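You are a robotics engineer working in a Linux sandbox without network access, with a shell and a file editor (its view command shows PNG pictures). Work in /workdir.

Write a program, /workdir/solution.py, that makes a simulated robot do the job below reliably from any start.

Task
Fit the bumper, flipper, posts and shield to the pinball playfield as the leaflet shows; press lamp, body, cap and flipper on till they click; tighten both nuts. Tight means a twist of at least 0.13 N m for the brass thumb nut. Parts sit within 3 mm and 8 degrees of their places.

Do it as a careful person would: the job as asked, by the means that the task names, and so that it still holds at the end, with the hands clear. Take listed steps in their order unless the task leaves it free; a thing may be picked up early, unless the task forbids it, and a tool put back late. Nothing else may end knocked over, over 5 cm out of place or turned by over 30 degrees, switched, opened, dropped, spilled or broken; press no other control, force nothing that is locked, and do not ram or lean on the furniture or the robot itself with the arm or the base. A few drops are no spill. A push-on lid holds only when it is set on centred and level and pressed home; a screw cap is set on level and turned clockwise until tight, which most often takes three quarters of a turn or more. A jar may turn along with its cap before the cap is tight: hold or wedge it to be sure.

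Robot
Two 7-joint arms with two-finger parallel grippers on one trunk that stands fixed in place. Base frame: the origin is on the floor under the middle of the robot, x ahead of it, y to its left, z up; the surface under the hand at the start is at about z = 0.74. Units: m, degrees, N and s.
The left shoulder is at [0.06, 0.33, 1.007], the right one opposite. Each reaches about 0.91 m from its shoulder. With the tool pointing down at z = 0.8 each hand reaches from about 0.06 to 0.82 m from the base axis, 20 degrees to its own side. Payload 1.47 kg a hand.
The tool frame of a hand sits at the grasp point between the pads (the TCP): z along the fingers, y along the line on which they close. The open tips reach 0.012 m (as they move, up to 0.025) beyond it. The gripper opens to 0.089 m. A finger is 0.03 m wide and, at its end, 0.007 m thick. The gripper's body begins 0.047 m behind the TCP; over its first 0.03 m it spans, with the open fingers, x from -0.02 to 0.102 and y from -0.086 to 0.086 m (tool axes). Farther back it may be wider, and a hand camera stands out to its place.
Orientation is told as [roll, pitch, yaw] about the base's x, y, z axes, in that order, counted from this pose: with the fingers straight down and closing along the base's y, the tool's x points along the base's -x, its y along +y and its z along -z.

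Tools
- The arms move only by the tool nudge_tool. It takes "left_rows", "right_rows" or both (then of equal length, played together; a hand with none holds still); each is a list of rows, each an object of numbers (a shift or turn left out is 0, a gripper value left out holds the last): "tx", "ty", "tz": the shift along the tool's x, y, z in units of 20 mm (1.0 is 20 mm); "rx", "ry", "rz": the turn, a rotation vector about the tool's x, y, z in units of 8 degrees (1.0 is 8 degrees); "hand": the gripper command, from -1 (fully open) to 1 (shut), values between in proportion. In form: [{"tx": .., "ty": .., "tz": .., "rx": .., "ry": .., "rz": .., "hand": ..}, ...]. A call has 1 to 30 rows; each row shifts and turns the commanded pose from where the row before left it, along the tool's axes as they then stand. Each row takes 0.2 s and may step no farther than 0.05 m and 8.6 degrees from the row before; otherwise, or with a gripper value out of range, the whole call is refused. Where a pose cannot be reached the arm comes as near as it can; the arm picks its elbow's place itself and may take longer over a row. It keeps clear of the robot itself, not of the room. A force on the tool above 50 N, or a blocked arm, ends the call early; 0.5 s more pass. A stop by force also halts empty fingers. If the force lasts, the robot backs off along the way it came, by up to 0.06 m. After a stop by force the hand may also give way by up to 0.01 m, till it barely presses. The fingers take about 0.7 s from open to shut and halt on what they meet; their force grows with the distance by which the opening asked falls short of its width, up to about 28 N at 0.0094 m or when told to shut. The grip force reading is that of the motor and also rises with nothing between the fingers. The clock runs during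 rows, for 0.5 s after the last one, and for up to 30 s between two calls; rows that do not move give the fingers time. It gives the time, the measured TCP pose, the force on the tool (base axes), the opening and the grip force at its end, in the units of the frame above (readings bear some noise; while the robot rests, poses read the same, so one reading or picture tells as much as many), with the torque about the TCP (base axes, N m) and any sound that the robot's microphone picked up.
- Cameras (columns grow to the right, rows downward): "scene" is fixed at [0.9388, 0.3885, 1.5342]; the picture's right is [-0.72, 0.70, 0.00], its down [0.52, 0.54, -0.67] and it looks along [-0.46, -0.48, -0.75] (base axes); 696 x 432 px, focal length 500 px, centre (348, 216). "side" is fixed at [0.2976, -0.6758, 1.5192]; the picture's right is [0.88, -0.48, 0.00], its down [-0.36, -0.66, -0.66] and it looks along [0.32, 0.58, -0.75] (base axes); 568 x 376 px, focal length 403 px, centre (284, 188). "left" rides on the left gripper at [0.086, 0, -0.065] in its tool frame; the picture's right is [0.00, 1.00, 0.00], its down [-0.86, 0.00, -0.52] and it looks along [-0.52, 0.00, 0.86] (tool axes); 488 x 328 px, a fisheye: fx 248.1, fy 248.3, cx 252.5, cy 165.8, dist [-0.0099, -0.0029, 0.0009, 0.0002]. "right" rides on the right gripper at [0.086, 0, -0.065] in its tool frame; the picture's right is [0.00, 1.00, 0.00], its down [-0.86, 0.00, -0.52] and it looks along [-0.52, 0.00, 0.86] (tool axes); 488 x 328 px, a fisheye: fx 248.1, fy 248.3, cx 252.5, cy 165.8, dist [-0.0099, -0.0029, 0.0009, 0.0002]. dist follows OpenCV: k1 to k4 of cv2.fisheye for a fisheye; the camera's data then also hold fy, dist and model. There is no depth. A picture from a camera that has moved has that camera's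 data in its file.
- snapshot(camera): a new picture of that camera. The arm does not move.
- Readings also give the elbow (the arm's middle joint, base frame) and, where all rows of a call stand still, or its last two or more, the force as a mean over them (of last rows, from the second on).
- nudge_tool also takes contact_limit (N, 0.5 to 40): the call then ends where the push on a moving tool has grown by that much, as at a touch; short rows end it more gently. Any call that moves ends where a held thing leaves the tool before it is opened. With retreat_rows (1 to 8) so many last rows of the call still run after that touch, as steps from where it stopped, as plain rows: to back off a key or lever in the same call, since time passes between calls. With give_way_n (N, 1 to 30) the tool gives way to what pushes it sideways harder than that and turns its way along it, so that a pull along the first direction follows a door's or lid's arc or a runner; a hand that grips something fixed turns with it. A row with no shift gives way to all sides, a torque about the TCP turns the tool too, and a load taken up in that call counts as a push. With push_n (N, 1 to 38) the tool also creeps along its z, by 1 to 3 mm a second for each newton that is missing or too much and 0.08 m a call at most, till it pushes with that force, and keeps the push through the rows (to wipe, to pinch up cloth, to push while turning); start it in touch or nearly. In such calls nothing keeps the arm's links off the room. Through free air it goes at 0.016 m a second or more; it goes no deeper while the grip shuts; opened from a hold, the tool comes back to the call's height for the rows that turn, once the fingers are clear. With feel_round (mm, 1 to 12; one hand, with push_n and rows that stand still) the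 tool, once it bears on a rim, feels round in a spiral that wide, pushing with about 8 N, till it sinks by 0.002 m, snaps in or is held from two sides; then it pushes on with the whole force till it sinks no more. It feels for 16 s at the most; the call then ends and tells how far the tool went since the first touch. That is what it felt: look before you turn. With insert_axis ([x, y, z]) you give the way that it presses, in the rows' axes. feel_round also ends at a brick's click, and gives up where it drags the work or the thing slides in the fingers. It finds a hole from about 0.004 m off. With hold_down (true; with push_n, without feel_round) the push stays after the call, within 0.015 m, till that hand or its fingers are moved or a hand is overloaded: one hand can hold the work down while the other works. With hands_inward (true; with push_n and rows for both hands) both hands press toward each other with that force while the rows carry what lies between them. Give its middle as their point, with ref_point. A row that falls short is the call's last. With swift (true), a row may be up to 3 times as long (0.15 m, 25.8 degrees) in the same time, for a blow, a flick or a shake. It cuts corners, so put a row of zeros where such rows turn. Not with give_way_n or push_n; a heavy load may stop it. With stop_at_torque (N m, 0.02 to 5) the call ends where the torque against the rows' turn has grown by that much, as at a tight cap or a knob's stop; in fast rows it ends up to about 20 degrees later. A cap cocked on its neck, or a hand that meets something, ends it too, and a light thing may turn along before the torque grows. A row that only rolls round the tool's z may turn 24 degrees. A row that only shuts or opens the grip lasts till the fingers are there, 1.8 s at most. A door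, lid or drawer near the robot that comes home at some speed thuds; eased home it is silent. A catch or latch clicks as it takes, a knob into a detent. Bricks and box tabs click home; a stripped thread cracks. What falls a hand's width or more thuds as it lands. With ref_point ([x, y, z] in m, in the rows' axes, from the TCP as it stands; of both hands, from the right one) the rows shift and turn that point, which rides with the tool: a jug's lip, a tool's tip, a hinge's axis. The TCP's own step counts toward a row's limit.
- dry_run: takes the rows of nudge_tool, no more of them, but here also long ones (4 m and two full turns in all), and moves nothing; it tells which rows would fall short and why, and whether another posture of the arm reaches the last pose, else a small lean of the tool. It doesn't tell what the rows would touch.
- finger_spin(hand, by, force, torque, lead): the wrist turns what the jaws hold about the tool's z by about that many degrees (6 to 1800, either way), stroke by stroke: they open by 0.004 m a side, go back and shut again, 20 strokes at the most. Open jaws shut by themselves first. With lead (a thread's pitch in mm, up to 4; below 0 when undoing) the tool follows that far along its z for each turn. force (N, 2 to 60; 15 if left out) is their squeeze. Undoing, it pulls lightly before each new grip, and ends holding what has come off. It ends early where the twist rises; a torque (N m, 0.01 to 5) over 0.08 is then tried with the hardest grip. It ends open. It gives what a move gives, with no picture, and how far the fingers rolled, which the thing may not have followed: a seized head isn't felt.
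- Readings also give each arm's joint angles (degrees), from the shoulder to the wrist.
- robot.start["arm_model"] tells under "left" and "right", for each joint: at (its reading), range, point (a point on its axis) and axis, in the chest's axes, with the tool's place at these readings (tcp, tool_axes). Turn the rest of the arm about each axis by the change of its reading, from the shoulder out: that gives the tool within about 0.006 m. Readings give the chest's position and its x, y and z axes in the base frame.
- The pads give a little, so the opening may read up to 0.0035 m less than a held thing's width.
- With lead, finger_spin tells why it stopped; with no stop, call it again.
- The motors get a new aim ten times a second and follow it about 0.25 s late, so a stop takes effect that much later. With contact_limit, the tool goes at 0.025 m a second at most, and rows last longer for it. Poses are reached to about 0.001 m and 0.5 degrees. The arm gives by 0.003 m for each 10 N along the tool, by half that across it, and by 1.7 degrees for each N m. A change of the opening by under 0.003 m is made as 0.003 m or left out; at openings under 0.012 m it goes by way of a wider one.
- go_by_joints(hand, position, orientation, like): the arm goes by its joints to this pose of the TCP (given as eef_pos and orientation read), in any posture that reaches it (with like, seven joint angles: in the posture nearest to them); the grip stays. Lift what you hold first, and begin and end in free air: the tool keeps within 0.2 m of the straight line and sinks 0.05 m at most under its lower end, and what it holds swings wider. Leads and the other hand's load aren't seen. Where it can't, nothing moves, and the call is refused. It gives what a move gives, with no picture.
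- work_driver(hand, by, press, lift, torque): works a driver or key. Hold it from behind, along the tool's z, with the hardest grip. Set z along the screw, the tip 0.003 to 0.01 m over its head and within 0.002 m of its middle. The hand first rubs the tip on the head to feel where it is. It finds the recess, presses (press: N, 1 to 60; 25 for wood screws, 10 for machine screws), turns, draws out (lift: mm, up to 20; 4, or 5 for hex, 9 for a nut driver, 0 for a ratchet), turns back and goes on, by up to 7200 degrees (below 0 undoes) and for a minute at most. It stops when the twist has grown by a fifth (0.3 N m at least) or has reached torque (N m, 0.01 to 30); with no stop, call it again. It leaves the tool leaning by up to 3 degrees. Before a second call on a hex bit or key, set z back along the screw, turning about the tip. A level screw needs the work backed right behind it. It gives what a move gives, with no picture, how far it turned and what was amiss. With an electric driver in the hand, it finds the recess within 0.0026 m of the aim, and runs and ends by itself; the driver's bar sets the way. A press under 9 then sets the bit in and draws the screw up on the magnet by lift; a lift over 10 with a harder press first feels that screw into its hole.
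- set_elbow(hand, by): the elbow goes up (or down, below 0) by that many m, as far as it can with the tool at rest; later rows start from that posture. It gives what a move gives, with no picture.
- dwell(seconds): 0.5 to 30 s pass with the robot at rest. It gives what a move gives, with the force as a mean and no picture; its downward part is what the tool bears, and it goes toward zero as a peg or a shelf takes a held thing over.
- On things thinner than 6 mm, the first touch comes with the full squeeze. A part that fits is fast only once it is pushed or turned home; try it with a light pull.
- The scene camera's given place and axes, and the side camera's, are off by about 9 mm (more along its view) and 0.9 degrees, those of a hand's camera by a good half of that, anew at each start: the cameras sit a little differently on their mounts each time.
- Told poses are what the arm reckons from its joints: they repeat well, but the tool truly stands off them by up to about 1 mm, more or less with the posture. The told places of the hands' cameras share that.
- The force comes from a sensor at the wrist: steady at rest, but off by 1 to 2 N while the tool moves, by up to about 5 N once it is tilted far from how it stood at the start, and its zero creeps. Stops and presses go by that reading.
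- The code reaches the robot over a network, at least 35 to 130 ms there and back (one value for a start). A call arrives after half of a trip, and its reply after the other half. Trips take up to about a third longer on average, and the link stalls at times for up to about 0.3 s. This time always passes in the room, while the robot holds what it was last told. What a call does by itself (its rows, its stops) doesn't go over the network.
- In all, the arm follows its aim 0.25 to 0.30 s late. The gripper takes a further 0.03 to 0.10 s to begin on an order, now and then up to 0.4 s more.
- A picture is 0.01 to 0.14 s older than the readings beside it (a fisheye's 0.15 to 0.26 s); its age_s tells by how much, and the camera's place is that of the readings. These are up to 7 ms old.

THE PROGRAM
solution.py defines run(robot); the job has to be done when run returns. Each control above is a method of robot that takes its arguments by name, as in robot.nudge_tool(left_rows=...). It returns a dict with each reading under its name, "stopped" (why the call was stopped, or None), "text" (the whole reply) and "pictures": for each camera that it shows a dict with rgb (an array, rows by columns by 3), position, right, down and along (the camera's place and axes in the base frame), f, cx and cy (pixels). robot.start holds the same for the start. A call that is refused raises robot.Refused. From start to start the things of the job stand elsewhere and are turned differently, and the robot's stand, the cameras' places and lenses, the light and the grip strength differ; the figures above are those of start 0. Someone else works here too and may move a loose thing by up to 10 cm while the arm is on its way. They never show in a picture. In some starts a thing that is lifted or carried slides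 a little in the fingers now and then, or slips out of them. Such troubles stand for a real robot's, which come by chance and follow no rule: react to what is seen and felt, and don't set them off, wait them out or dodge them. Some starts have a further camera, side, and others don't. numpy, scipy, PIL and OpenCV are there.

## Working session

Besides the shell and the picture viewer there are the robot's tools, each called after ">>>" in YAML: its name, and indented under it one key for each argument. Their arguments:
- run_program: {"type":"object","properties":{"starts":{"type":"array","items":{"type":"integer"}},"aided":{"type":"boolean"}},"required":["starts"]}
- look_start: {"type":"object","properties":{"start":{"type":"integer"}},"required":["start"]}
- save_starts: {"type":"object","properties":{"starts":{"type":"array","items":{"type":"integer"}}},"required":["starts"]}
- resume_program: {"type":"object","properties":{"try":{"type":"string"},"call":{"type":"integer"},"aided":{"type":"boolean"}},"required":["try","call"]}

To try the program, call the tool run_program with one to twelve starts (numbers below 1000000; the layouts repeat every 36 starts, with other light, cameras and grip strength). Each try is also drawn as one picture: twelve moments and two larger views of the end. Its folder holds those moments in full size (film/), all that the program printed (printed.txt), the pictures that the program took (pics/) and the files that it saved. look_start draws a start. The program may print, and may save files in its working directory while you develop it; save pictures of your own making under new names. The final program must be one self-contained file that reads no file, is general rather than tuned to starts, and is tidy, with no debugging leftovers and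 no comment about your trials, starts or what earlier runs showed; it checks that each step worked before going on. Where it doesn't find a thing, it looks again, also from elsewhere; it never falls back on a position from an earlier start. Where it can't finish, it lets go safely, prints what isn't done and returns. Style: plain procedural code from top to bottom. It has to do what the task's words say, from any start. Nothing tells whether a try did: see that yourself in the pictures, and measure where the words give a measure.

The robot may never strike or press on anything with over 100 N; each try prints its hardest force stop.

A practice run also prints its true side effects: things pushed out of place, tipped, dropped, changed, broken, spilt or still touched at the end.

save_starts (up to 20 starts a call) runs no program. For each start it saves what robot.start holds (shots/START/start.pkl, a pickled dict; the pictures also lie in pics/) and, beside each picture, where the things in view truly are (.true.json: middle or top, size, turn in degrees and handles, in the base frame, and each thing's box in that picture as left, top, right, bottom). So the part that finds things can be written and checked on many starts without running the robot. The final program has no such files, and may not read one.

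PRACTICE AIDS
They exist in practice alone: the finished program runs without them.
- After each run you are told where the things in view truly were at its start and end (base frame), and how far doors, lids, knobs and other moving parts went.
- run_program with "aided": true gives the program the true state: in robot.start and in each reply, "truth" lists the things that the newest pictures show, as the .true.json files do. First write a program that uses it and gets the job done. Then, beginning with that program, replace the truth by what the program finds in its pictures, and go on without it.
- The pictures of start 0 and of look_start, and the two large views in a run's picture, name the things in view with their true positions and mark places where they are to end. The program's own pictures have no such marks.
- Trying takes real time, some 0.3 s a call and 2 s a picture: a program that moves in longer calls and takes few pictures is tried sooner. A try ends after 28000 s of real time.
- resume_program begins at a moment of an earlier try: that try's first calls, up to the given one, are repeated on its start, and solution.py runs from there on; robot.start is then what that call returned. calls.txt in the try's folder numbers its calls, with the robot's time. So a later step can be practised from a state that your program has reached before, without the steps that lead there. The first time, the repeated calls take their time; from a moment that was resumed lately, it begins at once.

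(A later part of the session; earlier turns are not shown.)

View /workdir/runs/054_start268/film.png

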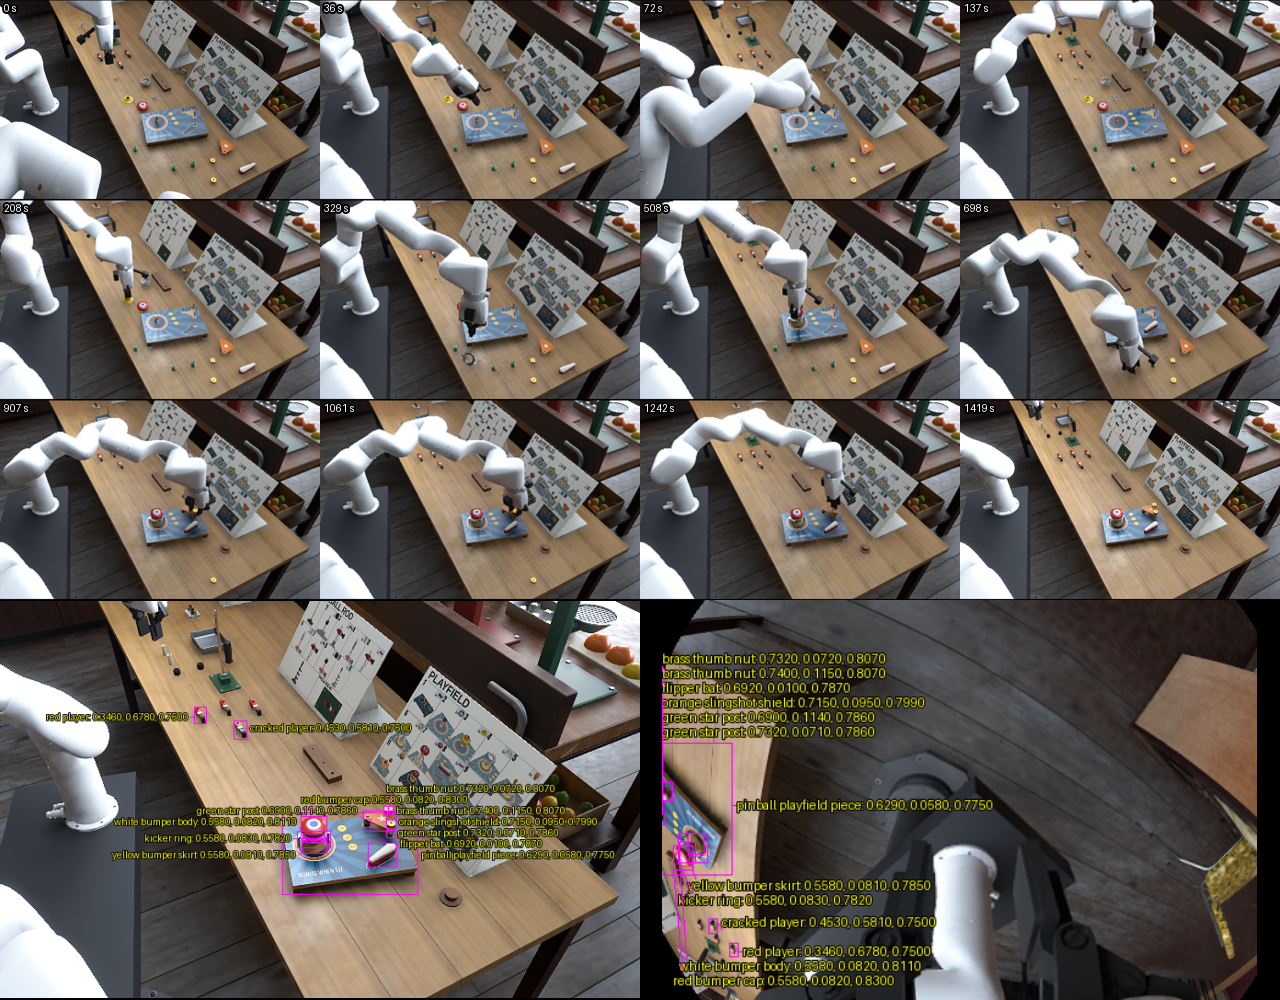

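View /workdir/runs/054_start278/film.png

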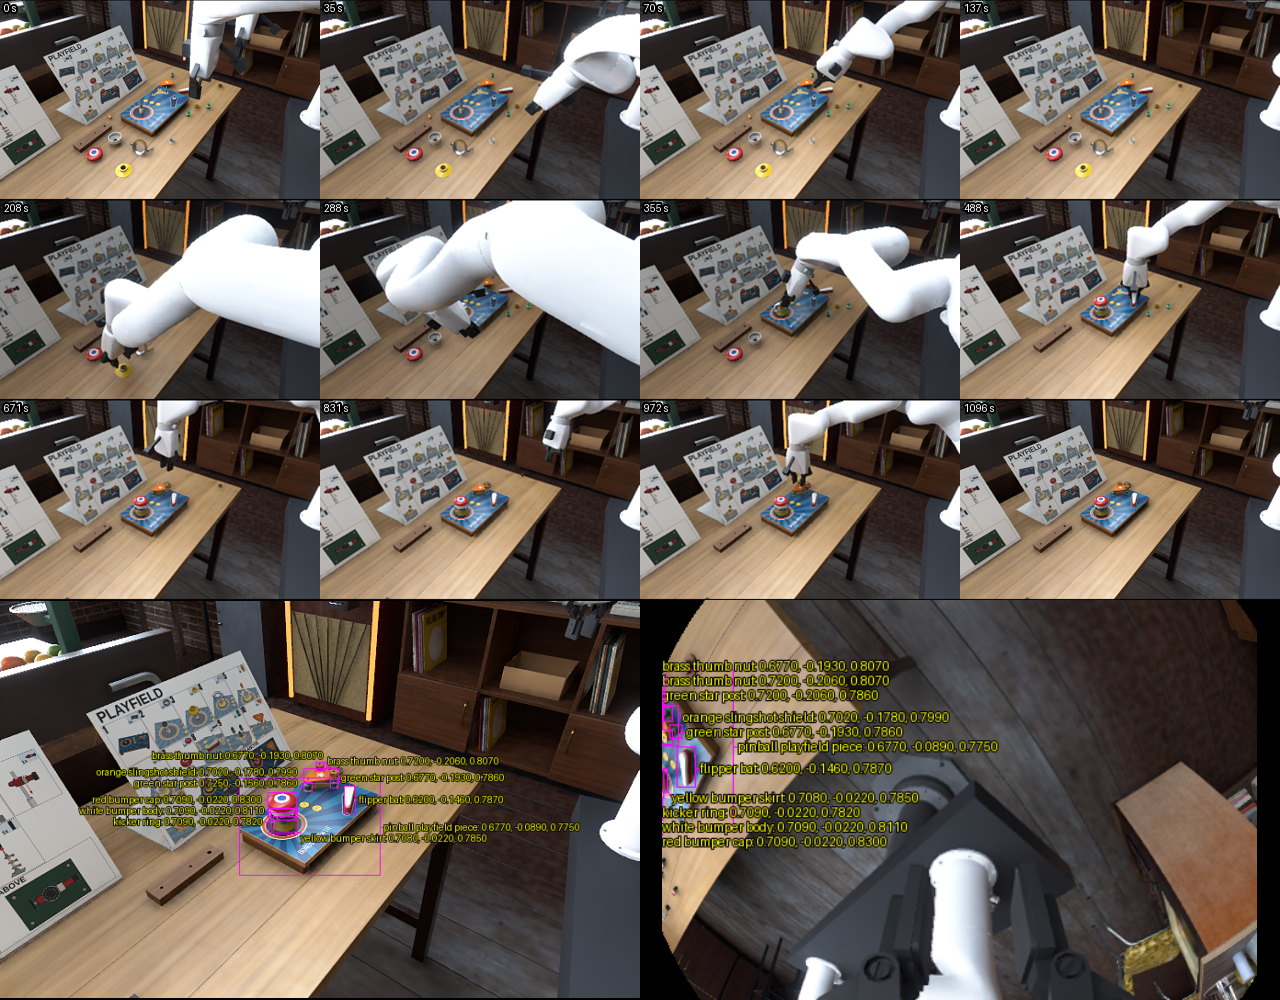

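>>> run_program:
  starts: [280,281,282,283,284,286,287,288,289,290,291,321]

```text
start 280: the program ran to its end; ended at 1165 s after 730 calls; force stops 0; side effects: none; picture: runs/055_start280/film.png
truly, at the start (base frame, m): pinball playfield piece middle [0.716, -0.041, 0.775], turned -86.0 degrees; skirt spring middle [0.565, 0.226, 0.744], turned 88.0 degrees; yellow bumper skirt middle [0.537, 0.145, 0.748], turned -93.0 degrees; kicker ring middle [0.642, 0.351, 0.753], turned 53.0 degrees; green star post middle [0.563, -0.293, 0.752], turned -100.0 degrees; green star post middle [0.493, -0.102, 0.752], turned -83.0 degrees; green star post middle [0.925, -0.286, 0.752], turned -159.0 degrees; orange slingshot shield middle [0.746, -0.274, 0.759], turned -90.0 degrees; orange bumper lamp middle [0.506, 0.212, 0.746], turned -96.0 degrees; white bumper body middle [0.513, 0.01, 0.755], turned 16.0 degrees; red bumper cap middle [0.631, 0.172, 0.75], turned 95.0 degrees; flipper bat middle [0.467, -0.335, 0.751], turned 143.0 degrees; brass thumb nut middle [0.721, -0.385, 0.746], turned -149.0 degrees; brass thumb nut middle [0.55, -0.082, 0.746], turned -164.0 degrees; round oak rest middle [0.752, -0.28, 0.749], turned -90.0 degrees; drilled oak block middle [0.739, 0.224, 0.749], turned -91.0 degrees
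truly, at the end (base frame, m): pinball playfield piece middle [0.709, -0.052, 0.775], turned -90.0 degrees; yellow bumper skirt middle [0.729, 0.021, 0.785], turned -138.0 degrees; kicker ring middle [0.729, 0.021, 0.782], turned 90.0 degrees; green star post middle [0.727, -0.154, 0.786], turned -131.0 degrees; green star post middle [0.768, -0.11, 0.786], turned 126.0 degrees; green star post middle [0.772, -0.159, 0.786], turned -91.0 degrees; orange slingshot shield middle [0.75, -0.134, 0.799], turned -90.0 degrees; orange bumper lamp middle [0.729, 0.02, 0.812], turned 91.0 degrees; white bumper body middle [0.729, 0.02, 0.811], turned 16.0 degrees; red bumper cap middle [0.729, 0.02, 0.83], turned 59.0 degrees; flipper bat middle [0.663, -0.118, 0.787], turned -89.0 degrees; brass thumb nut middle [0.727, -0.154, 0.807], turned -154.0 degrees; brass thumb nut middle [0.771, -0.16, 0.807], turned -119.0 degrees; red player middle [0.526, 0.59, 0.75], turned -91.0 degrees
All parts are fitted.

start 281: the program ran to its end; ended at 964 s after 626 calls; force stops 0; side effects: none; picture: runs/055_start281/film.png
truly, at the start (base frame, m): pinball playfield piece middle [0.571, 0.191, 0.775], turned -79.0 degrees; skirt spring middle [0.352, 0.375, 0.744], turned -180.0 degrees; yellow bumper skirt middle [0.332, 0.516, 0.748], turned 11.0 degrees; kicker ring middle [0.559, 0.576, 0.753], turned -70.0 degrees; green star post middle [0.849, -0.03, 0.752], turned 19.0 degrees; green star post middle [0.466, 0.02, 0.752], turned 36.0 degrees; green star post middle [0.722, -0.119, 0.752], turned -178.0 degrees; orange slingshot shield middle [0.676, -0.049, 0.759], turned -49.0 degrees; orange bumper lamp middle [0.414, 0.417, 0.746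], turned -95.0 degrees; white bumper body middle [0.417, 0.356, 0.755], turned -173.0 degrees; red bumper cap middle [0.404, 0.568, 0.75], turned 69.0 degrees; flipper bat middle [0.426, 0.165, 0.751], turned 122.0 degrees; brass thumb nut middle [0.774, 0.076, 0.746], turned -43.0 degrees; brass thumb nut middle [0.556, -0.02, 0.746], turned -25.0 degrees; drilled oak block middle [0.624, 0.472, 0.749], turned -79.0 degrees; round oak rest middle [0.685, -0.05, 0.749], turned -49.0 degrees
truly, at the end (base frame, m): pinball playfield piece middle [0.57, 0.191, 0.775], turned -80.0 degrees; yellow bumper skirt middle [0.577, 0.265, 0.785], turned -39.0 degrees; kicker ring middle [0.575, 0.265, 0.782], turned -80.0 degrees; green star post middle [0.65, 0.095, 0.786], turned 75.0 degrees; green star post middle [0.637, 0.144, 0.786], turned 62.0 degrees; green star post middle [0.606, 0.093, 0.786], turned -168.0 degrees; orange slingshot shield middle [0.624, 0.116, 0.799], turned -80.0 degrees; white bumper body middle [0.577, 0.265, 0.811], turned 105.0 degrees; red bumper cap middle [0.577, 0.265, 0.831], turned 37.0 degrees; flipper bat middle [0.536, 0.118, 0.787], turned -79.0 degrees; brass thumb nut middle [0.65, 0.095, 0.807], turned -72.0 degrees; brass thumb nut middle [0.605, 0.093, 0.807], turned -33.0 degrees; cracked player middle [0.44, 0.683, 0.75], turned -79.0 degrees; red player middle [0.339, 0.785, 0.75], turned -79.0 degrees; red player middle [0.417, 0.8, 0.75], turned -79.0 degrees
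The cap slipped out of the fingers.
All parts are fitted.

start 282: the program ran to its end; ended at 897 s after 578 calls; force stops 0; side effects: none; picture: runs/055_start282/film.png
truly, at the start (base frame, m): pinball playfield piece middle [0.639, 0.042, 0.775], turned -91.0 degrees; skirt spring middle [0.474, 0.385, 0.744], turned 39.0 degrees; yellow bumper skirt middle [0.556, 0.459, 0.748], turned 177.0 degrees; kicker ring middle [0.439, 0.266, 0.753], turned -146.0 degrees; green star post middle [0.532, -0.162, 0.752], turned 60.0 degrees; green star post middle [0.495, -0.046, 0.752], turned 105.0 degrees; green star post middle [0.633, -0.251, 0.752], turned -67.0 degrees; orange slingshot shield middle [0.723, -0.147, 0.759], turned -87.0 degrees; orange bumper lamp middle [0.509, 0.035, 0.746], turned 6.0 degrees; white bumper body middle [0.556, 0.344, 0.755], turned 162.0 degrees; red bumper cap middle [0.41, 0.156, 0.75], turned 152.0 degrees; flipper bat middle [0.459, -0.156, 0.751], turned 149.0 degrees; brass thumb nut middle [0.495, -0.26, 0.746], turned 113.0 degrees; brass thumb nut middle [0.594, -0.149, 0.746], turned 4.0 degrees; round oak rest middle [0.729, -0.153, 0.749], turned -87.0 degrees; drilled oak block middle [0.669, 0.329, 0.749], turned -85.0 degrees
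truly, at the end (base frame, m): pinball playfield piece middle [0.639, 0.041, 0.775], turned -91.0 degrees; yellow bumper skirt middle [0.66, 0.113, 0.785], turned 146.0 degrees; kicker ring middle [0.661, 0.113, 0.782], turned 89.0 degrees; green star post middle [0.699, -0.069, 0.786], turned 74.0 degrees; green star post middle [0.654, -0.061, 0.786], turned 105.0 degrees; green star post middle [0.696, -0.018, 0.786], turned -55.0 degrees; orange slingshot shield middle [0.677, -0.043, 0.799], turned -91.0 degrees; orange bumper lamp middle [0.66, 0.112, 0.812], turned 89.0 degrees; white bumper body middle [0.66, 0.112, 0.811], turned 146.0 degrees; red bumper cap middle [0.66, 0.112, 0.83], turned 136.0 degrees; flipper bat middle [0.592, -0.024, 0.787], turned -91.0 degrees; brass thumb nut middle [0.699, -0.068, 0.807], turned 80.0 degrees; brass thumb nut middle [0.655, -0.062, 0.807], turned -7.0 degrees; red player middle [0.418, 0.671, 0.75], turned -85.0 degrees; cracked player middle [0.508, 0.558, 0.75], turned -85.0 degrees; red player middle [0.498, 0.678, 0.75], turned -85.0 degrees
The spring slipped out of the fingers.
All parts are fitted.

start 283: the program ran to its end; ended at 1001 s after 652 calls; force stops 0; side effects: none; picture: runs/055_start283/film.png
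truly, at the start (base frame, m): pinball playfield piece middle [0.521, 0.388, 0.775], turned -47.0 degrees; skirt spring middle [0.654, 0.476, 0.744], turned -72.0 degrees; yellow bumper skirt middle [0.316, 0.526, 0.748], turned -145.0 degrees; kicker ring middle [0.576, 0.744, 0.753], turned 91.0 degrees; green star post middle [0.406, 0.329, 0.752], turned 142.0 degrees; green star post middle [0.398, 0.256, 0.752], turned 56.0 degrees; green star post middle [0.622, 0.125, 0.752], turned -40.0 degrees; orange slingshot shield middle [0.696, 0.232, 0.759], turned -52.0 degrees; orange bumper lamp middle [0.597, 0.566, 0.746], turned 164.0 degrees; white bumper body middle [0.324, 0.372, 0.755], turned 107.0 degrees; red bumper cap middle [0.282, 0.629, 0.75], turned -12.0 degrees; flipper bat middle [0.542, 0.115, 0.751], turned -66.0 degrees; brass thumb nut middle [0.799, 0.24, 0.746], turned -77.0 degrees; brass thumb nut middle [0.654, 0.068, 0.746], turned -156.0 degrees; drilled oak block middle [0.454, 0.659, 0.749], turned -51.0 degrees
truly, at the end (base frame, m): pinball playfield piece middle [0.52, 0.388, 0.775], turned -47.0 degrees; skirt spring middle [0.485, 0.454, 0.778], turned -60.0 degrees; yellow bumper skirt middle [0.486, 0.454, 0.785], turned -162.0 degrees; kicker ring middle [0.484, 0.453, 0.782], turned -47.0 degrees; green star post middle [0.639, 0.35, 0.786], turned 124.0 degrees; green star post middle [0.603, 0.325, 0.786], turned 69.0 degrees; green star post middle [0.602, 0.384, 0.786], turned -12.0 degrees; orange slingshot shield middle [0.607, 0.354, 0.799], turned -47.0 degrees; orange bumper lamp middle [0.486, 0.454, 0.812], turned 88.0 degrees; white bumper body middle [0.486, 0.454, 0.811], turned 104.0 degrees; red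 bumper cap middle [0.486, 0.454, 0.83], turned -89.0 degrees; flipper bat middle [0.531, 0.308, 0.787], turned -47.0 degrees; brass thumb nut middle [0.639, 0.351, 0.807], turned -161.0 degrees; brass thumb nut middle [0.603, 0.325, 0.807], turned -101.0 degrees; drilled oak block middle [0.454, 0.659, 0.749], turned -51.0 degrees; cracked player middle [0.194, 0.761, 0.75], turned -51.0 degrees
All parts are fitted.

start 284: the program ran to its end; ended at 944 s after 601 calls; force stops 0; side effects: none; picture: runs/055_start284/film.png
truly, at the start (base frame, m): pinball playfield piece middle [0.634, -0.01, 0.775], turned 173.0 degrees; skirt spring middle [0.59, 0.376, 0.744], turned 21.0 degrees; yellow bumper skirt middle [0.564, 0.307, 0.748], turned -41.0 degrees; kicker ring middle [0.752, 0.227, 0.759], turned -5.0 degrees; green star post middle [0.607, -0.279, 0.752], turned 73.0 degrees; green star post middle [0.821, -0.383, 0.752], turned -176.0 degrees; green star post middle [0.521, -0.305, 0.752], turned -134.0 degrees; orange slingshot shield middle [0.647, -0.172, 0.759], turned -124.0 degrees; orange bumper lamp middle [0.499, 0.218, 0.746], turned 94.0 degrees; white bumper body middle [0.922, 0.208, 0.755], turned -178.0 degrees; red bumper cap middle [0.581, 0.166, 0.75], turned -82.0 degrees; flipper bat middle [0.731, -0.265, 0.751], turned -86.0 degrees; brass thumb nut middle [0.576, -0.165, 0.746], turned 18.0 degrees; brass thumb nut middle [0.447, -0.172, 0.746], turned 161.0 degrees; round oak rest middle [0.648, -0.18, 0.749], turned -124.0 degrees; drilled oak block middle [0.748, 0.195, 0.749], turned -107.0 degrees
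truly, at the end (base frame, m): pinball playfield piece middle [0.634, -0.009, 0.775], turned 172.0 degrees; yellow bumper skirt middle [0.703, -0.039, 0.785], turned -34.0 degrees; kicker ring middle [0.703, -0.038, 0.782], turned -8.0 degrees; green star post middle [0.568, -0.059, 0.786], turned 95.0 degrees; green star post middle [0.518, -0.057, 0.786], turned -93.0 degrees; green star post middle [0.531, -0.013, 0.786], turned -97.0 degrees; orange slingshot shield middle [0.547, -0.037, 0.799], turned 172.0 degrees; white bumper body middle [0.703, -0.039, 0.811], turned -140.0 degrees; red bumper cap middle [0.703, -0.039, 0.83], turned -104.0 degrees; flipper bat middle [0.575, 0.046, 0.787], turned 174.0 degrees; brass thumb nut middle [0.519, -0.056, 0.807], turned 51.0 degrees; brass thumb nut middle [0.531, -0.013, 0.807], turned 149.0 degrees
All parts are fitted.

start 286: the program ran to its end; ended at 875 s after 589 calls; force stops 0; side effects: none; picture: runs/055_start286/film.png
truly, at the start (base frame, m): pinball playfield piece middle [0.603, 0.201, 0.775], turned -81.0 degrees; skirt spring middle [0.468, 0.551, 0.744], turned -56.0 degrees; yellow bumper skirt middle [0.591, 0.601, 0.748], turned 177.0 degrees; kicker ring middle [0.726, 0.359, 0.753], turned -135.0 degrees; green star post middle [0.757, 0.119, 0.752], turned -9.0 degrees; green star post middle [0.732, 0.254, 0.752], turned -34.0 degrees; green star post middle [0.454, 0.204, 0.752], turned -78.0 degrees; orange slingshot shield middle [0.758, 0.008, 0.759], turned -63.0 degrees; orange bumper lamp middle [0.418, 0.572, 0.746], turned -174.0 degrees; white bumper body middle [0.565, 0.482, 0.755], turned -146.0 degrees; red bumper cap middle [0.47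, 0.417, 0.75], turned -65.0 degrees; flipper bat middle [0.555, -0.03, 0.751], turned -72.0 degrees; brass thumb nut middle [0.618, -0.051, 0.746], turned 22.0 degrees; brass thumb nut middle [0.476, 0.043, 0.746], turned 68.0 degrees; drilled oak block middle [0.657, 0.477, 0.749], turned -81.0 degrees; cracked player middle [0.483, 0.696, 0.75], turned -81.0 degrees
truly, at the end (base frame, m): pinball playfield piece middle [0.601, 0.2, 0.775], turned -82.0 degrees; skirt spring middle [0.61, 0.274, 0.778], turned -78.0 degrees; yellow bumper skirt middle [0.611, 0.274, 0.785], turned 155.0 degrees; kicker ring middle [0.612, 0.275, 0.782], turned 98.0 degrees; green star post middle [0.677, 0.101, 0.786], turned -16.0 degrees; green star post middle [0.633, 0.101, 0.786], turned 19.0 degrees; green star post middle [0.667, 0.15, 0.786], turned -85.0 degrees; orange slingshot shield middle [0.652, 0.123, 0.799], turned -82.0 degrees; orange bumper lamp middle [0.61, 0.274, 0.812], turned 83.0 degrees; white bumper body middle [0.61, 0.274, 0.811], turned 118.0 degrees; red bumper cap middle [0.61, 0.274, 0.83], turned -87.0 degrees; flipper bat middle [0.564, 0.128, 0.787], turned -81.0 degrees; brass thumb nut middle [0.677, 0.102, 0.807], turned 28.0 degrees; brass thumb nut middle [0.633, 0.101, 0.807], turned 55.0 degrees; cracked player middle [0.483, 0.696, 0.75], turned -81.0 degrees; red player middle [0.386, 0.803, 0.75], turned -81.0 degrees
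All parts are fitted.

start 287: the program ran to its end; ended at 945 s after 622 calls; force stops 0; side effects: none; picture: runs/055_start287/film.png
truly, at the start (base frame, m): pinball playfield piece middle [0.724, -0.036, 0.775], turned -103.0 degrees; skirt spring middle [0.497, -0.025, 0.744], turned -28.0 degrees; yellow bumper skirt middle [0.705, 0.21, 0.748], turned 129.0 degrees; kicker ring middle [0.591, 0.123, 0.753], turned -137.0 degrees; green star post middle [0.518, -0.132, 0.752], turned -127.0 degrees; green star post middle [0.526, -0.196, 0.752], turned 33.0 degrees; green star post middle [0.535, -0.07, 0.752], turned -57.0 degrees; orange slingshot shield middle [0.746, -0.272, 0.759], turned -96.0 degrees; orange bumper lamp middle [0.622, 0.379, 0.746], turned -72.0 degrees; white bumper body middle [0.491, 0.203, 0.755], turned -40.0 degrees; red bumper cap middle [0.74, 0.324, 0.75], turned 11.0 degrees; flipper bat middle [0.466, -0.307, 0.751], turned -11.0 degrees; brass thumb nut middle [0.591, -0.076, 0.746], turned -22.0 degrees; brass thumb nut middle [0.553, -0.249, 0.746], turned -1.0 degrees; round oak rest middle [0.751, -0.279, 0.749], turned -96.0 degrees
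truly, at the end (base frame, m): pinball playfield piece middle [0.722, -0.036, 0.775], turned -103.0 degrees; skirt spring middle [0.757, 0.029, 0.778], turned -146.0 degrees; yellow bumper skirt middle [0.757, 0.029, 0.785], turned 86.0 degrees; kicker ring middle [0.758, 0.03, 0.782], turned 77.0 degrees; green star post middle [0.717, -0.14, 0.786], turned -140.0 degrees; green star post middle [0.759, -0.156, 0.786], turned -25.0 degrees; green star post middle [0.766, -0.106, 0.786], turned -39.0 degrees; orange slingshot shield middle [0.743, -0.126, 0.799], turned -103.0 degrees; orange bumper lamp middle [0.758, 0.029, 0.812], turned 92.0 degrees; white bumper body middle [0.758, 0.029, 0.811], turned -38.0 degrees; red bumper cap middle [0.758, 0.029, 0.83], turned 58.0 degrees; flipper bat middle [0.663, -0.09, 0.787], turned -103.0 degrees; brass thumb nut middle [0.759, -0.156, 0.807], turned -54.0 degrees; brass thumb nut middle [0.717, -0.14, 0.807], turned -19.0 degrees
All parts are fitted.

start 288: the program ran to its end; ended at 941 s after 606 calls; force stops 0; side effects: none; picture: runs/055_start288/film.png
truly, at the start (base frame, m): pinball playfield piece middle [0.619, -0.082, 0.775], turned -98.0 degrees; skirt spring middle [0.458, 0.057, 0.744], turned 70.0 degrees; yellow bumper skirt middle [0.518, 0.284, 0.748], turned 152.0 degrees; kicker ring middle [0.656, 0.109, 0.753], turned -97.0 degrees; green star post middle [0.446, -0.198, 0.752], turned -137.0 degrees; green star post middle [0.635, -0.406, 0.752], turned 50.0 degrees; green star post middle [0.497, -0.276, 0.752], turned -151.0 degrees; orange slingshot shield middle [0.592, -0.301, 0.759], turned -91.0 degrees; orange bumper lamp middle [0.59, 0.273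, 0.746], turned -146.0 degrees; white bumper body middle [0.511, 0.175, 0.755], turned 91.0 degrees; red bumper cap middle [0.483, -0.049, 0.75], turned 17.0 degrees; flipper bat middle [0.424, -0.303, 0.751], turned -8.0 degrees; brass thumb nut middle [0.721, -0.299, 0.746], turned -143.0 degrees; brass thumb nut middle [0.512, -0.453, 0.746], turned -28.0 degrees; round oak rest middle [0.598, -0.308, 0.749], turned -91.0 degrees; drilled oak block middle [0.751, 0.166, 0.749], turned -98.0 degrees
truly, at the end (base frame, m): pinball playfield piece middle [0.618, -0.083, 0.775], turned -100.0 degrees; yellow bumper skirt middle [0.651, -0.016, 0.785], turned 127.0 degrees; kicker ring middle [0.649, -0.015, 0.782], turned 80.0 degrees; green star post middle [0.661, -0.2, 0.786], turned -147.0 degrees; green star post middle [0.666, -0.151, 0.786], turned 70.0 degrees; green star post middle [0.619, -0.187, 0.786], turned -132.0 degrees; orange slingshot shield middle [0.644, -0.172, 0.799], turned -100.0 degrees; white bumper body middle [0.65, -0.016, 0.811], turned 67.0 degrees; red bumper cap middle [0.65, -0.016, 0.83], turned 23.0 degrees; flipper bat middle [0.562, -0.14, 0.787], turned -100.0 degrees; brass thumb nut middle [0.661, -0.2, 0.807], turned 128.0 degrees; brass thumb nut middle [0.619, -0.187, 0.807], turned -13.0 degrees
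All parts are fitted.

start 289: the program ran to its end; ended at 1307 s after 824 calls; force stops 0; side effects: none; picture: runs/055_start289/film.png
truly, at the start (base frame, m): pinball playfield piece middle [0.684, 0.064, 0.775], turned -82.0 degrees; skirt spring middle [0.426, 0.18, 0.744], turned 33.0 degrees; yellow bumper skirt middle [0.483, 0.448, 0.748], turned 91.0 degrees; kicker ring middle [0.637, 0.273, 0.753], turned 111.0 degrees; green star post middle [0.522, -0.245, 0.752], turned -72.0 degrees; green star post middle [0.505, 0.063, 0.752], turned -57.0 degrees; green star post middle [0.657, -0.146, 0.752], turned -1.0 degrees; orange slingshot shield middle [0.8, -0.128, 0.759], turned -98.0 degrees; orange bumper lamp middle [0.61, 0.4, 0.746], turned 160.0 degrees; white bumper body middle [0.477, 0.246, 0.755], turned -13.0 degrees; red bumper cap middle [0.526, 0.132, 0.75], turned -157.0 degrees; flipper bat middle [0.794, -0.226, 0.751], turned 106.0 degrees; brass thumb nut middle [0.881, -0.238, 0.746], turned 13.0 degrees; brass thumb nut middle [0.524, -0.154, 0.746], turned 135.0 degrees
truly, at the end (base frame, m): pinball playfield piece middle [0.677, 0.057, 0.775], turned -81.0 degrees; skirt spring middle [0.686, 0.13, 0.778], turned 27.0 degrees; yellow bumper skirt middle [0.686, 0.13, 0.785], turned 55.0 degrees; kicker ring middle [0.686, 0.131, 0.782], turned 99.0 degrees; green star post middle [0.743, 0.008, 0.786], turned -48.0 degrees; green star post middle [0.71, -0.042, 0.786], turned -77.0 degrees; green star post middle [0.754, -0.041, 0.786], turned 22.0 degrees; orange slingshot shield middle [0.729, -0.02, 0.799], turned -82.0 degrees; orange bumper lamp middle [0.686, 0.131, 0.812], turned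 85.0 degrees; white bumper body middle [0.686, 0.131, 0.811], turned -83.0 degrees; red bumper cap middle [0.686, 0.131, 0.83], turned 148.0 degrees; flipper bat middle [0.641, -0.015, 0.787], turned -81.0 degrees; brass thumb nut middle [0.754, -0.041, 0.807], turned 17.0 degrees; brass thumb nut middle [0.71, -0.041, 0.807], turned -161.0 degrees; red player middle [0.46, 0.679, 0.75], turned -85.0 degrees; cracked player middle [0.55, 0.566, 0.75], turned -85.0 degrees
The body slipped out of the fingers.
The post slipped out of the fingers.
All parts are fitted.

start 290: the program ran to its end; ended at 927 s after 581 calls; force stops 0; side effects: none; picture: runs/055_start290/film.png
truly, at the start (base frame, m): pinball playfield piece middle [0.666, -0.028, 0.775], turned -90.0 degrees; skirt spring middle [0.566, 0.237, 0.744], turned -98.0 degrees; yellow bumper skirt middle [0.49, 0.14, 0.748], turned 148.0 degrees; kicker ring middle [0.651, 0.369, 0.753], turned -156.0 degrees; green star post middle [0.493, 0.001, 0.752], turned -126.0 degrees; green star post middle [0.826, -0.21, 0.752], turned -134.0 degrees; green star post middle [0.585, -0.352, 0.752], turned 96.0 degrees; orange slingshot shield middle [0.756, -0.269, 0.759], turned -69.0 degrees; orange bumper lamp middle [0.538, 0.316, 0.746], turned -89.0 degrees; white bumper body middle [0.499, -0.121, 0.755], turned -9.0 degrees; red bumper cap middle [0.586, 0.153, 0.75], turned -173.0 degrees; flipper bat middle [0.644, -0.229, 0.751], turned -145.0 degrees; brass thumb nut middle [0.549, -0.235, 0.746], turned 95.0 degrees; brass thumb nut middle [0.717, -0.355, 0.746], turned 104.0 degrees; drilled oak block middle [0.722, 0.227, 0.749], turned -85.0 degrees; round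 oak rest middle [0.764, -0.272, 0.749], turned -69.0 degrees
truly, at the end (base frame, m): pinball playfield piece middle [0.663, -0.028, 0.775], turned -90.0 degrees; skirt spring middle [0.683, 0.044, 0.778], turned -114.0 degrees; yellow bumper skirt middle [0.684, 0.044, 0.785], turned 148.0 degrees; kicker ring middle [0.684, 0.044, 0.782], turned 90.0 degrees; green star post middle [0.721, -0.086, 0.786], turned -126.0 degrees; green star post middle [0.724, -0.137, 0.786], turned -135.0 degrees; green star post middle [0.68, -0.13, 0.786], turned 109.0 degrees; orange slingshot shield middle [0.703, -0.112, 0.799], turned -90.0 degrees; orange bumper lamp middle [0.684, 0.044, 0.812], turned 90.0 degrees; white bumper body middle [0.684, 0.044, 0.811], turned 5.0 degrees; red bumper cap middle [0.684, 0.044, 0.83], turned -129.0 degrees; flipper bat middle [0.617, -0.093, 0.787], turned -90.0 degrees; brass thumb nut middle [0.725, -0.136, 0.807], turned 62.0 degrees; brass thumb nut middle [0.681, -0.13, 0.807], turned 131.0 degrees; red player middle [0.474, 0.57, 0.75], turned -85.0 degrees; red player middle [0.554, 0.577, 0.75], turned -85.0 degrees
All parts are fitted.

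start 291: the program ran to its end; ended at 1024 s after 705 calls; force stops 0; side effects: none; picture: runs/055_start291/film.png
truly, at the start (base frame, m): pinball playfield piece middle [0.508, 0.243, 0.775], turned -15.0 degrees; skirt spring middle [0.417, 0.061, 0.744], turned 143.0 degrees; yellow bumper skirt middle [0.411, 0.563, 0.748], turned -94.0 degrees; kicker ring middle [0.627, 0.627, 0.762], turned 64.0 degrees; green star post middle [0.638, 0.025, 0.752], turned -14.0 degrees; green star post middle [0.709, 0.067, 0.752], turned -91.0 degrees; green star post middle [0.486, 0.052, 0.752], turned 4.0 degrees; orange slingshot shield middle [0.562, -0.021, 0.759], turned -80.0 degrees; orange bumper lamp middle [0.33, 0.526, 0.746], turned -12.0 degrees; white bumper body middle [0.494, 0.459, 0.755], turned -173.0 degrees; red bumper cap middle [0.407, 0.431, 0.75], turned -72.0 degrees; flipper bat middle [0.464, -0.024, 0.751], turned -27.0 degrees; brass thumb nut middle [0.447, -0.159, 0.746], turned 45.0 degrees; brass thumb nut middle [0.64, 0.08, 0.746], turned -157.0 degrees; round oak rest middle [0.569, -0.026, 0.749], turned -80.0 degrees; drilled oak block middle [0.645, 0.526, 0.749], turned -74.0 degrees
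truly, at the end (base frame, m): pinball playfield piece middle [0.508, 0.242, 0.775], turned -16.0 degrees; skirt spring middle [0.444, 0.281, 0.778], turned 157.0 degrees; yellow bumper skirt middle [0.445, 0.28, 0.785], turned -139.0 degrees; kicker ring middle [0.445, 0.28, 0.782], turned -16.0 degrees; green star post middle [0.58, 0.282, 0.786], turned 0.0 degrees; green star post middle [0.629, 0.272, 0.786], turned -92.0 degrees; green star post middle [0.612, 0.231, 0.786], turned 19.0 degrees; orange slingshot shield middle [0.6, 0.258, 0.799], turned -16.0 degrees; orange bumper lamp middle [0.444, 0.28, 0.812], turned 59.0 degrees; white bumper body middle [0.444, 0.28, 0.811], turned 97.0 degrees; red bumper cap middle [0.444, 0.28, 0.83], turned -102.0 degrees; flipper bat middle [0.559, 0.18, 0.787], turned -15.0 degrees; brass thumb nut middle [0.611, 0.232, 0.807], turned 56.0 degrees; brass thumb nut middle [0.629, 0.272, 0.807], turned -146.0 degrees; cracked player middle [0.458, 0.716, 0.75], turned -82.0 degrees; red player middle [0.362, 0.823, 0.75], turned -82.0 degrees
All parts are fitted.

start 321: the program ran to its end; ended at 1672 s after 965 calls; force stops 0; side effects: none; picture: runs/055_start321/film.png
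truly, at the start (base frame, m): pinball playfield piece middle [0.698, 0.113, 0.775], turned -79.0 degrees; skirt spring middle [0.803, 0.409, 0.744], turned -48.0 degrees; yellow bumper skirt middle [0.476, 0.384, 0.748], turned -150.0 degrees; kicker ring middle [0.544, 0.187, 0.753], turned 102.0 degrees; green star post middle [0.55, 0.123, 0.752], turned -11.0 degrees; green star post middle [0.547, -0.09, 0.752], turned 49.0 degrees; green star post middle [0.58, 0.046, 0.752], turned -15.0 degrees; orange slingshot shield middle [0.853, 0.025, 0.759], turned -80.0 degrees; orange bumper lamp middle [0.821, 0.249, 0.746], turned -107.0 degrees; white bumper body middle [0.516, 0.063, 0.755], turned -165.0 degrees; red bumper cap middle [0.556, 0.289, 0.75], turned -99.0 degrees; flipper bat middle [0.633, -0.105, 0.751], turned 53.0 degrees; brass thumb nut middle [0.699, -0.192, 0.746], turned 25.0 degrees; brass thumb nut middle [0.831, -0.179, 0.746], turned -125.0 degrees
truly, at the end (base frame, m): pinball playfield piece middle [0.671, 0.1, 0.775], turned -87.0 degrees; skirt spring middle [0.687, 0.174, 0.778], turned -90.0 degrees; yellow bumper skirt middle [0.687, 0.174, 0.785], turned -178.0 degrees; kicker ring middle [0.689, 0.174, 0.782], turned 93.0 degrees; green star post middle [0.739, -0.004, 0.786], turned 80.0 degrees; green star post middle [0.733, 0.045, 0.786], turned 66.0 degrees; green star post middle [0.695, -0.001, 0.786], turned -36.0 degrees; orange slingshot shield middle [0.716, 0.019, 0.799], turned -87.0 degrees; orange bumper lamp middle [0.687, 0.173, 0.812], turned 50.0 degrees; white bumper body middle [0.687, 0.173, 0.811], turned -161.0 degrees; red bumper cap middle [0.687, 0.173, 0.83], turned -111.0 degrees; flipper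 bat middle [0.629, 0.032, 0.787], turned -87.0 degrees; brass thumb nut middle [0.695, 0.0, 0.807], turned 11.0 degrees; brass thumb nut middle [0.739, -0.004, 0.807], turned -140.0 degrees; red player middle [0.454, 0.704, 0.75], turned -79.0 degrees; cracked player middle [0.555, 0.602, 0.75], turned -79.0 degrees
All parts are fitted.
```

```bash
cd /workdir && grep -n '#' solution.py | grep -v '^[0-9]*:# -----' ; grep -niE 'trial|earlier run|start [0-9]|debug|todo' solution.py; grep -n 'print(' solution.py; sed -n '2040,2205p' solution.py
```

```text
758:# Ranges of hue, saturation and brightness; a paint may have several.
954:PERCH_HEIGHT = BOARD_TOP + 0.024  # the tops of the fitted flipper and posts
377:def draw_print(step):
414:def match_print(view, near=None):
417:    template = draw_print(step)
491:def track_print(view, board, reaches=(5, 3, 2), slack=(4, 4, 2, 0.3, 0.3, 1.5)):
521:def locate_print(view, near):
523:    rough, _ = match_print(view, near)
524:    return track_print(view, rough, (10, 7, 4, 2.5, 2), (15, 15, 15, 2, 2, 4))
1578:    job.board, score = max((match_print(make_view(pictures[hand])) for hand in HANDS), key=lambda match: match[1])
1582:            job.board, score = max((job.board, score), match_print(look(job, arm)), key=lambda match: match[1])
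1596:    tracks = [locate_print(view, job.board) for view in views]
1730:    track = track_print(view, job.board, reaches, slack)
1733:            track = max(track, track_print(view, match_print(view, near)[0], reaches, slack), key=lambda fit: fit.count)
2131:        print(f"The {part.name} slipped out of the fingers.")
2205:    print("Not done: " + ", ".join(undone) if undone else "All parts are fitted.")
    lift_to(job, arm, CARRY_Z)
    step.done = job.clicked
    return there or job.clicked


def screwed(pose, axis, angle, depth=0.0):
    """A pose turned clockwise round an upright axis and lowered."""
    return frame(axis) @ upright(0, 0, -depth, -angle) @ frame(-axis) @ pose


def screw(job, arm, axis, angle, depth, pace, **options):
    """Turns the hand clockwise round an upright axis, by a pace a row, while it sinks; gives the angle that it went."""
    count = min(int(abs(angle) / pace - 1e-6) + 1, 30)
    row = rows_between(arm.aim, screwed(arm.aim, axis, angle / count, depth / count), 1, 90)
    aim = screwed(arm.aim, axis, angle, depth)
    stopped = nudge(job, arm, row * count, swift=bool(abs(angle) / count > 8.5), **options)
    arm.aim = tool_now(job, arm) if stopped else aim
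    return angle - (heading(arm.aim[:, 1]) - heading(aim[:, 1]) + 60) % 360 + 60


def plan_strokes(job, nut):
    """The arm, the hold, the first tool pose and the angle for long and upright strokes on a nut, or None."""
    relief, best = make_relief(job, nut), None
    for hold, arm in itertools.product(holds_of(nut), job.arms.values()):
        least = hold.cost + (180 - tilt_of(hold.tool)) / 5
        if best and least + 1.5 > best.cost:
            continue
        tools = np.array([screwed(nut.pose @ hold.tool, nut.pose[:3, 3], yaw) for yaw in range(0, 360, 8)])
        costs = efforts(arm, relief, tools, hand_points(hold.width, hold.opening))
        for count in (30, 24, 18, 12, 8, 4):
            worst = least + 40 / count + maximum_filter1d(costs, count + 1, mode="wrap") / 2
            if worst.min() < (best.cost if best else np.inf):
                best = SimpleNamespace(cost=worst.min(), arm=arm, hold=hold, tool=tools[worst.argmin() - count // 2],
                                       angle=8 * count)
    return best


def tighten(job, step):
    """Runs a nut down its stud stroke by stroke and twists it tight; False if the fingers don't find it there."""
    plan = plan_strokes(job, step.part)
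    run = step.drop - 0.7 * MM
    top = plan and come_over(job, plan.arm, shift(z=run) @ plan.tool, plan.hold.opening)
    if top is None:
        return False
    arm, axis = plan.arm, step.part.pose[:3, 3]
    pace = 80 / max(180 - tilt_of(top), 4)
    depth = reached = 0.0
    torques, there = list(NUT_TORQUES), True
    glide(job, arm, top, 0.004, contact_limit=5)
    while there and torques and depth < 1.5 * step.drop:
        home_in(job, arm, screwed(top, axis, 0, min(depth, run)))
        set_opening(job, arm, 0)
        there = abs(gap_now(job, arm) - plan.hold.width) < 0.003
        if reached:
            stroke = screw(job, arm, axis, min(plan.angle, 45), 0.0, min(pace, 3), stop_at_torque=torques[0])
        else:
            sink = plan.angle / 360 * NUT_PITCH
            stroke = screw(job, arm, axis, plan.angle, sink * (depth < step.drop),
                           pace if depth + sink < 0.8 * step.drop else min(pace, 8), stop_at_torque=torques[0])
            depth += max(stroke, min(plan.angle, 60)) / 360 * NUT_PITCH
        if job.state["stopped"] and depth > 0.6 * step.drop:
            reached = torques.pop(0)
        elif reached >= NUT_TORQUES[1]:
            torques.pop(0)
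        else:
            reached, torques = 0.0, list(NUT_TORQUES)
        set_opening(job, arm, plan.hold.opening)
        if torques:
            screw(job, arm, axis, -stroke, 0.0, min(2 * pace, 20))
    lift_to(job, arm, CARRY_Z)
    step.done = there and reached >= NUT_TORQUES[1]
    return there


# ---------------------------------------------------------------- the job

GOES = 14


def move_part(job, step, plan):
    """Takes a part to its pin or to a better place on the table, and then sees where it has got to."""
    arm, part = plan.arm, plan.part
    taken = take(job, plan)
    placed = taken and plan.direct and set_on(job, plan, step)
    if not placed and (plan.direct or not gripping(job, arm)):
        job.misses.append((plan.goal if holding(job, arm) else plan.start) @ plan.hold.tool)
    if placed and step.name == "nut":
        screw(job, arm, (job.board @ step.seat)[:3, 3], 30, 1.5 * MM, 3)
    if not placed and gripping(job, arm):
        set_down(job, plan)
    if arm.held is not None and not gripping(job, arm):
        print(f"The {part.name} slipped out of the fingers.")
    let_go(job, arm)
    forget(job, part)
    place = apply(arm.aim, (0, 0, 0.02))
    lift_to(job, arm, min(arm.aim[2, 3] + 0.05, CARRY_Z))
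    views = [look(job, arm)] if placed else []
    seated = placed and follow_board(job, views[0]) and on_seat(job, step, views, placed) or job.clicked
    lift_to(job, arm, CARRY_Z)
    part.pose = job.board @ step.seat
    if taken and not seated and np.linalg.norm((place - middle_of(part))[:2]) < 0.05:
        seated = on_seat(job, step, look_at(job, middle_of(part), part.name), placed)
    if seated:
        job.parts.append(part)
        step.part, step.done = part, job.clicked or not step.drop
    else:
        find_again(job, step.name, [np.r_[place[:2], TABLE_Z + 0.02]])


def make_room(job, step, part):
    """Clears the way to a part that no hand can get at; as a last resort, the fingers may brush what is beside it."""
    discount_shadows(job, part)
    if plan_step(job, step, [part]):
        return
    plan = plan_clearing(job, step, part)
    if plan:
        move_part(job, next(later for later in job.steps[::-1] if later.name == plan.part.name), plan)
        return
    if off_board(job.board, middle_of(part)) < 0.1:
        slide_board(job, plan_slide(job, part))
    if not plan_step(job, step, [part]):
        job.clutter = beside(part, job.clutter, 0.02)


def carry_out(job, step):
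    """Does one step of the leaflet, starting anew from what is seen when a go fails; False if it can't be done."""
    job.clicked, job.misses = False, []
    if not loose_parts(job, step.name):
        find_again(job, step.name, [])
    for go in range(GOES):
        parts = loose_parts(job, step.name)
        if step.done or not (step.part or parts):
            break
        if step.part:
            lost = [] if (press_home if step.click else tighten)(job, step) else [step.part]
        else:
            plan = plan_step(job, step, parts)
            lost = [] if plan else parts
            if plan:
                move_part(job, step, plan)
            elif go:
                make_room(job, step, parts[0])
        for part in lost:
            step.part = None
            forget(job, part)
            find_again(job, step.name, [middle_of(part)])
    return step.done


def run(robot):
    arms = {hand: make_arm(robot.start, hand) for hand in HANDS}
    job = SimpleNamespace(robot=robot, state=robot.start, settled=False, clicked=False, arms=arms,
                          steps=leaflet_steps(), board=None, home=None, parts=[], misses=[], leaflets=[], rests=[],
                          table=np.ones(plane_grid(WORK_LOW, WORK_HIGH, MAP_STEP).shape[:2], np.uint8),
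                          clutter=np.zeros((0, 3)))
    for arm in arms.values():
        arm.aim = tool_now(job, arm)
    if find_board(job):
        survey(job)
        for step in job.steps:
            if not carry_out(job, step):
                break
        for arm in arms.values():
            travel(job, arm, park_pose(arm), make_relief(job))
    undone = [step.name for step in job.steps if not step.done]
    print("Not done: " + ", ".join(undone) if undone else "All parts are fitted.")
```

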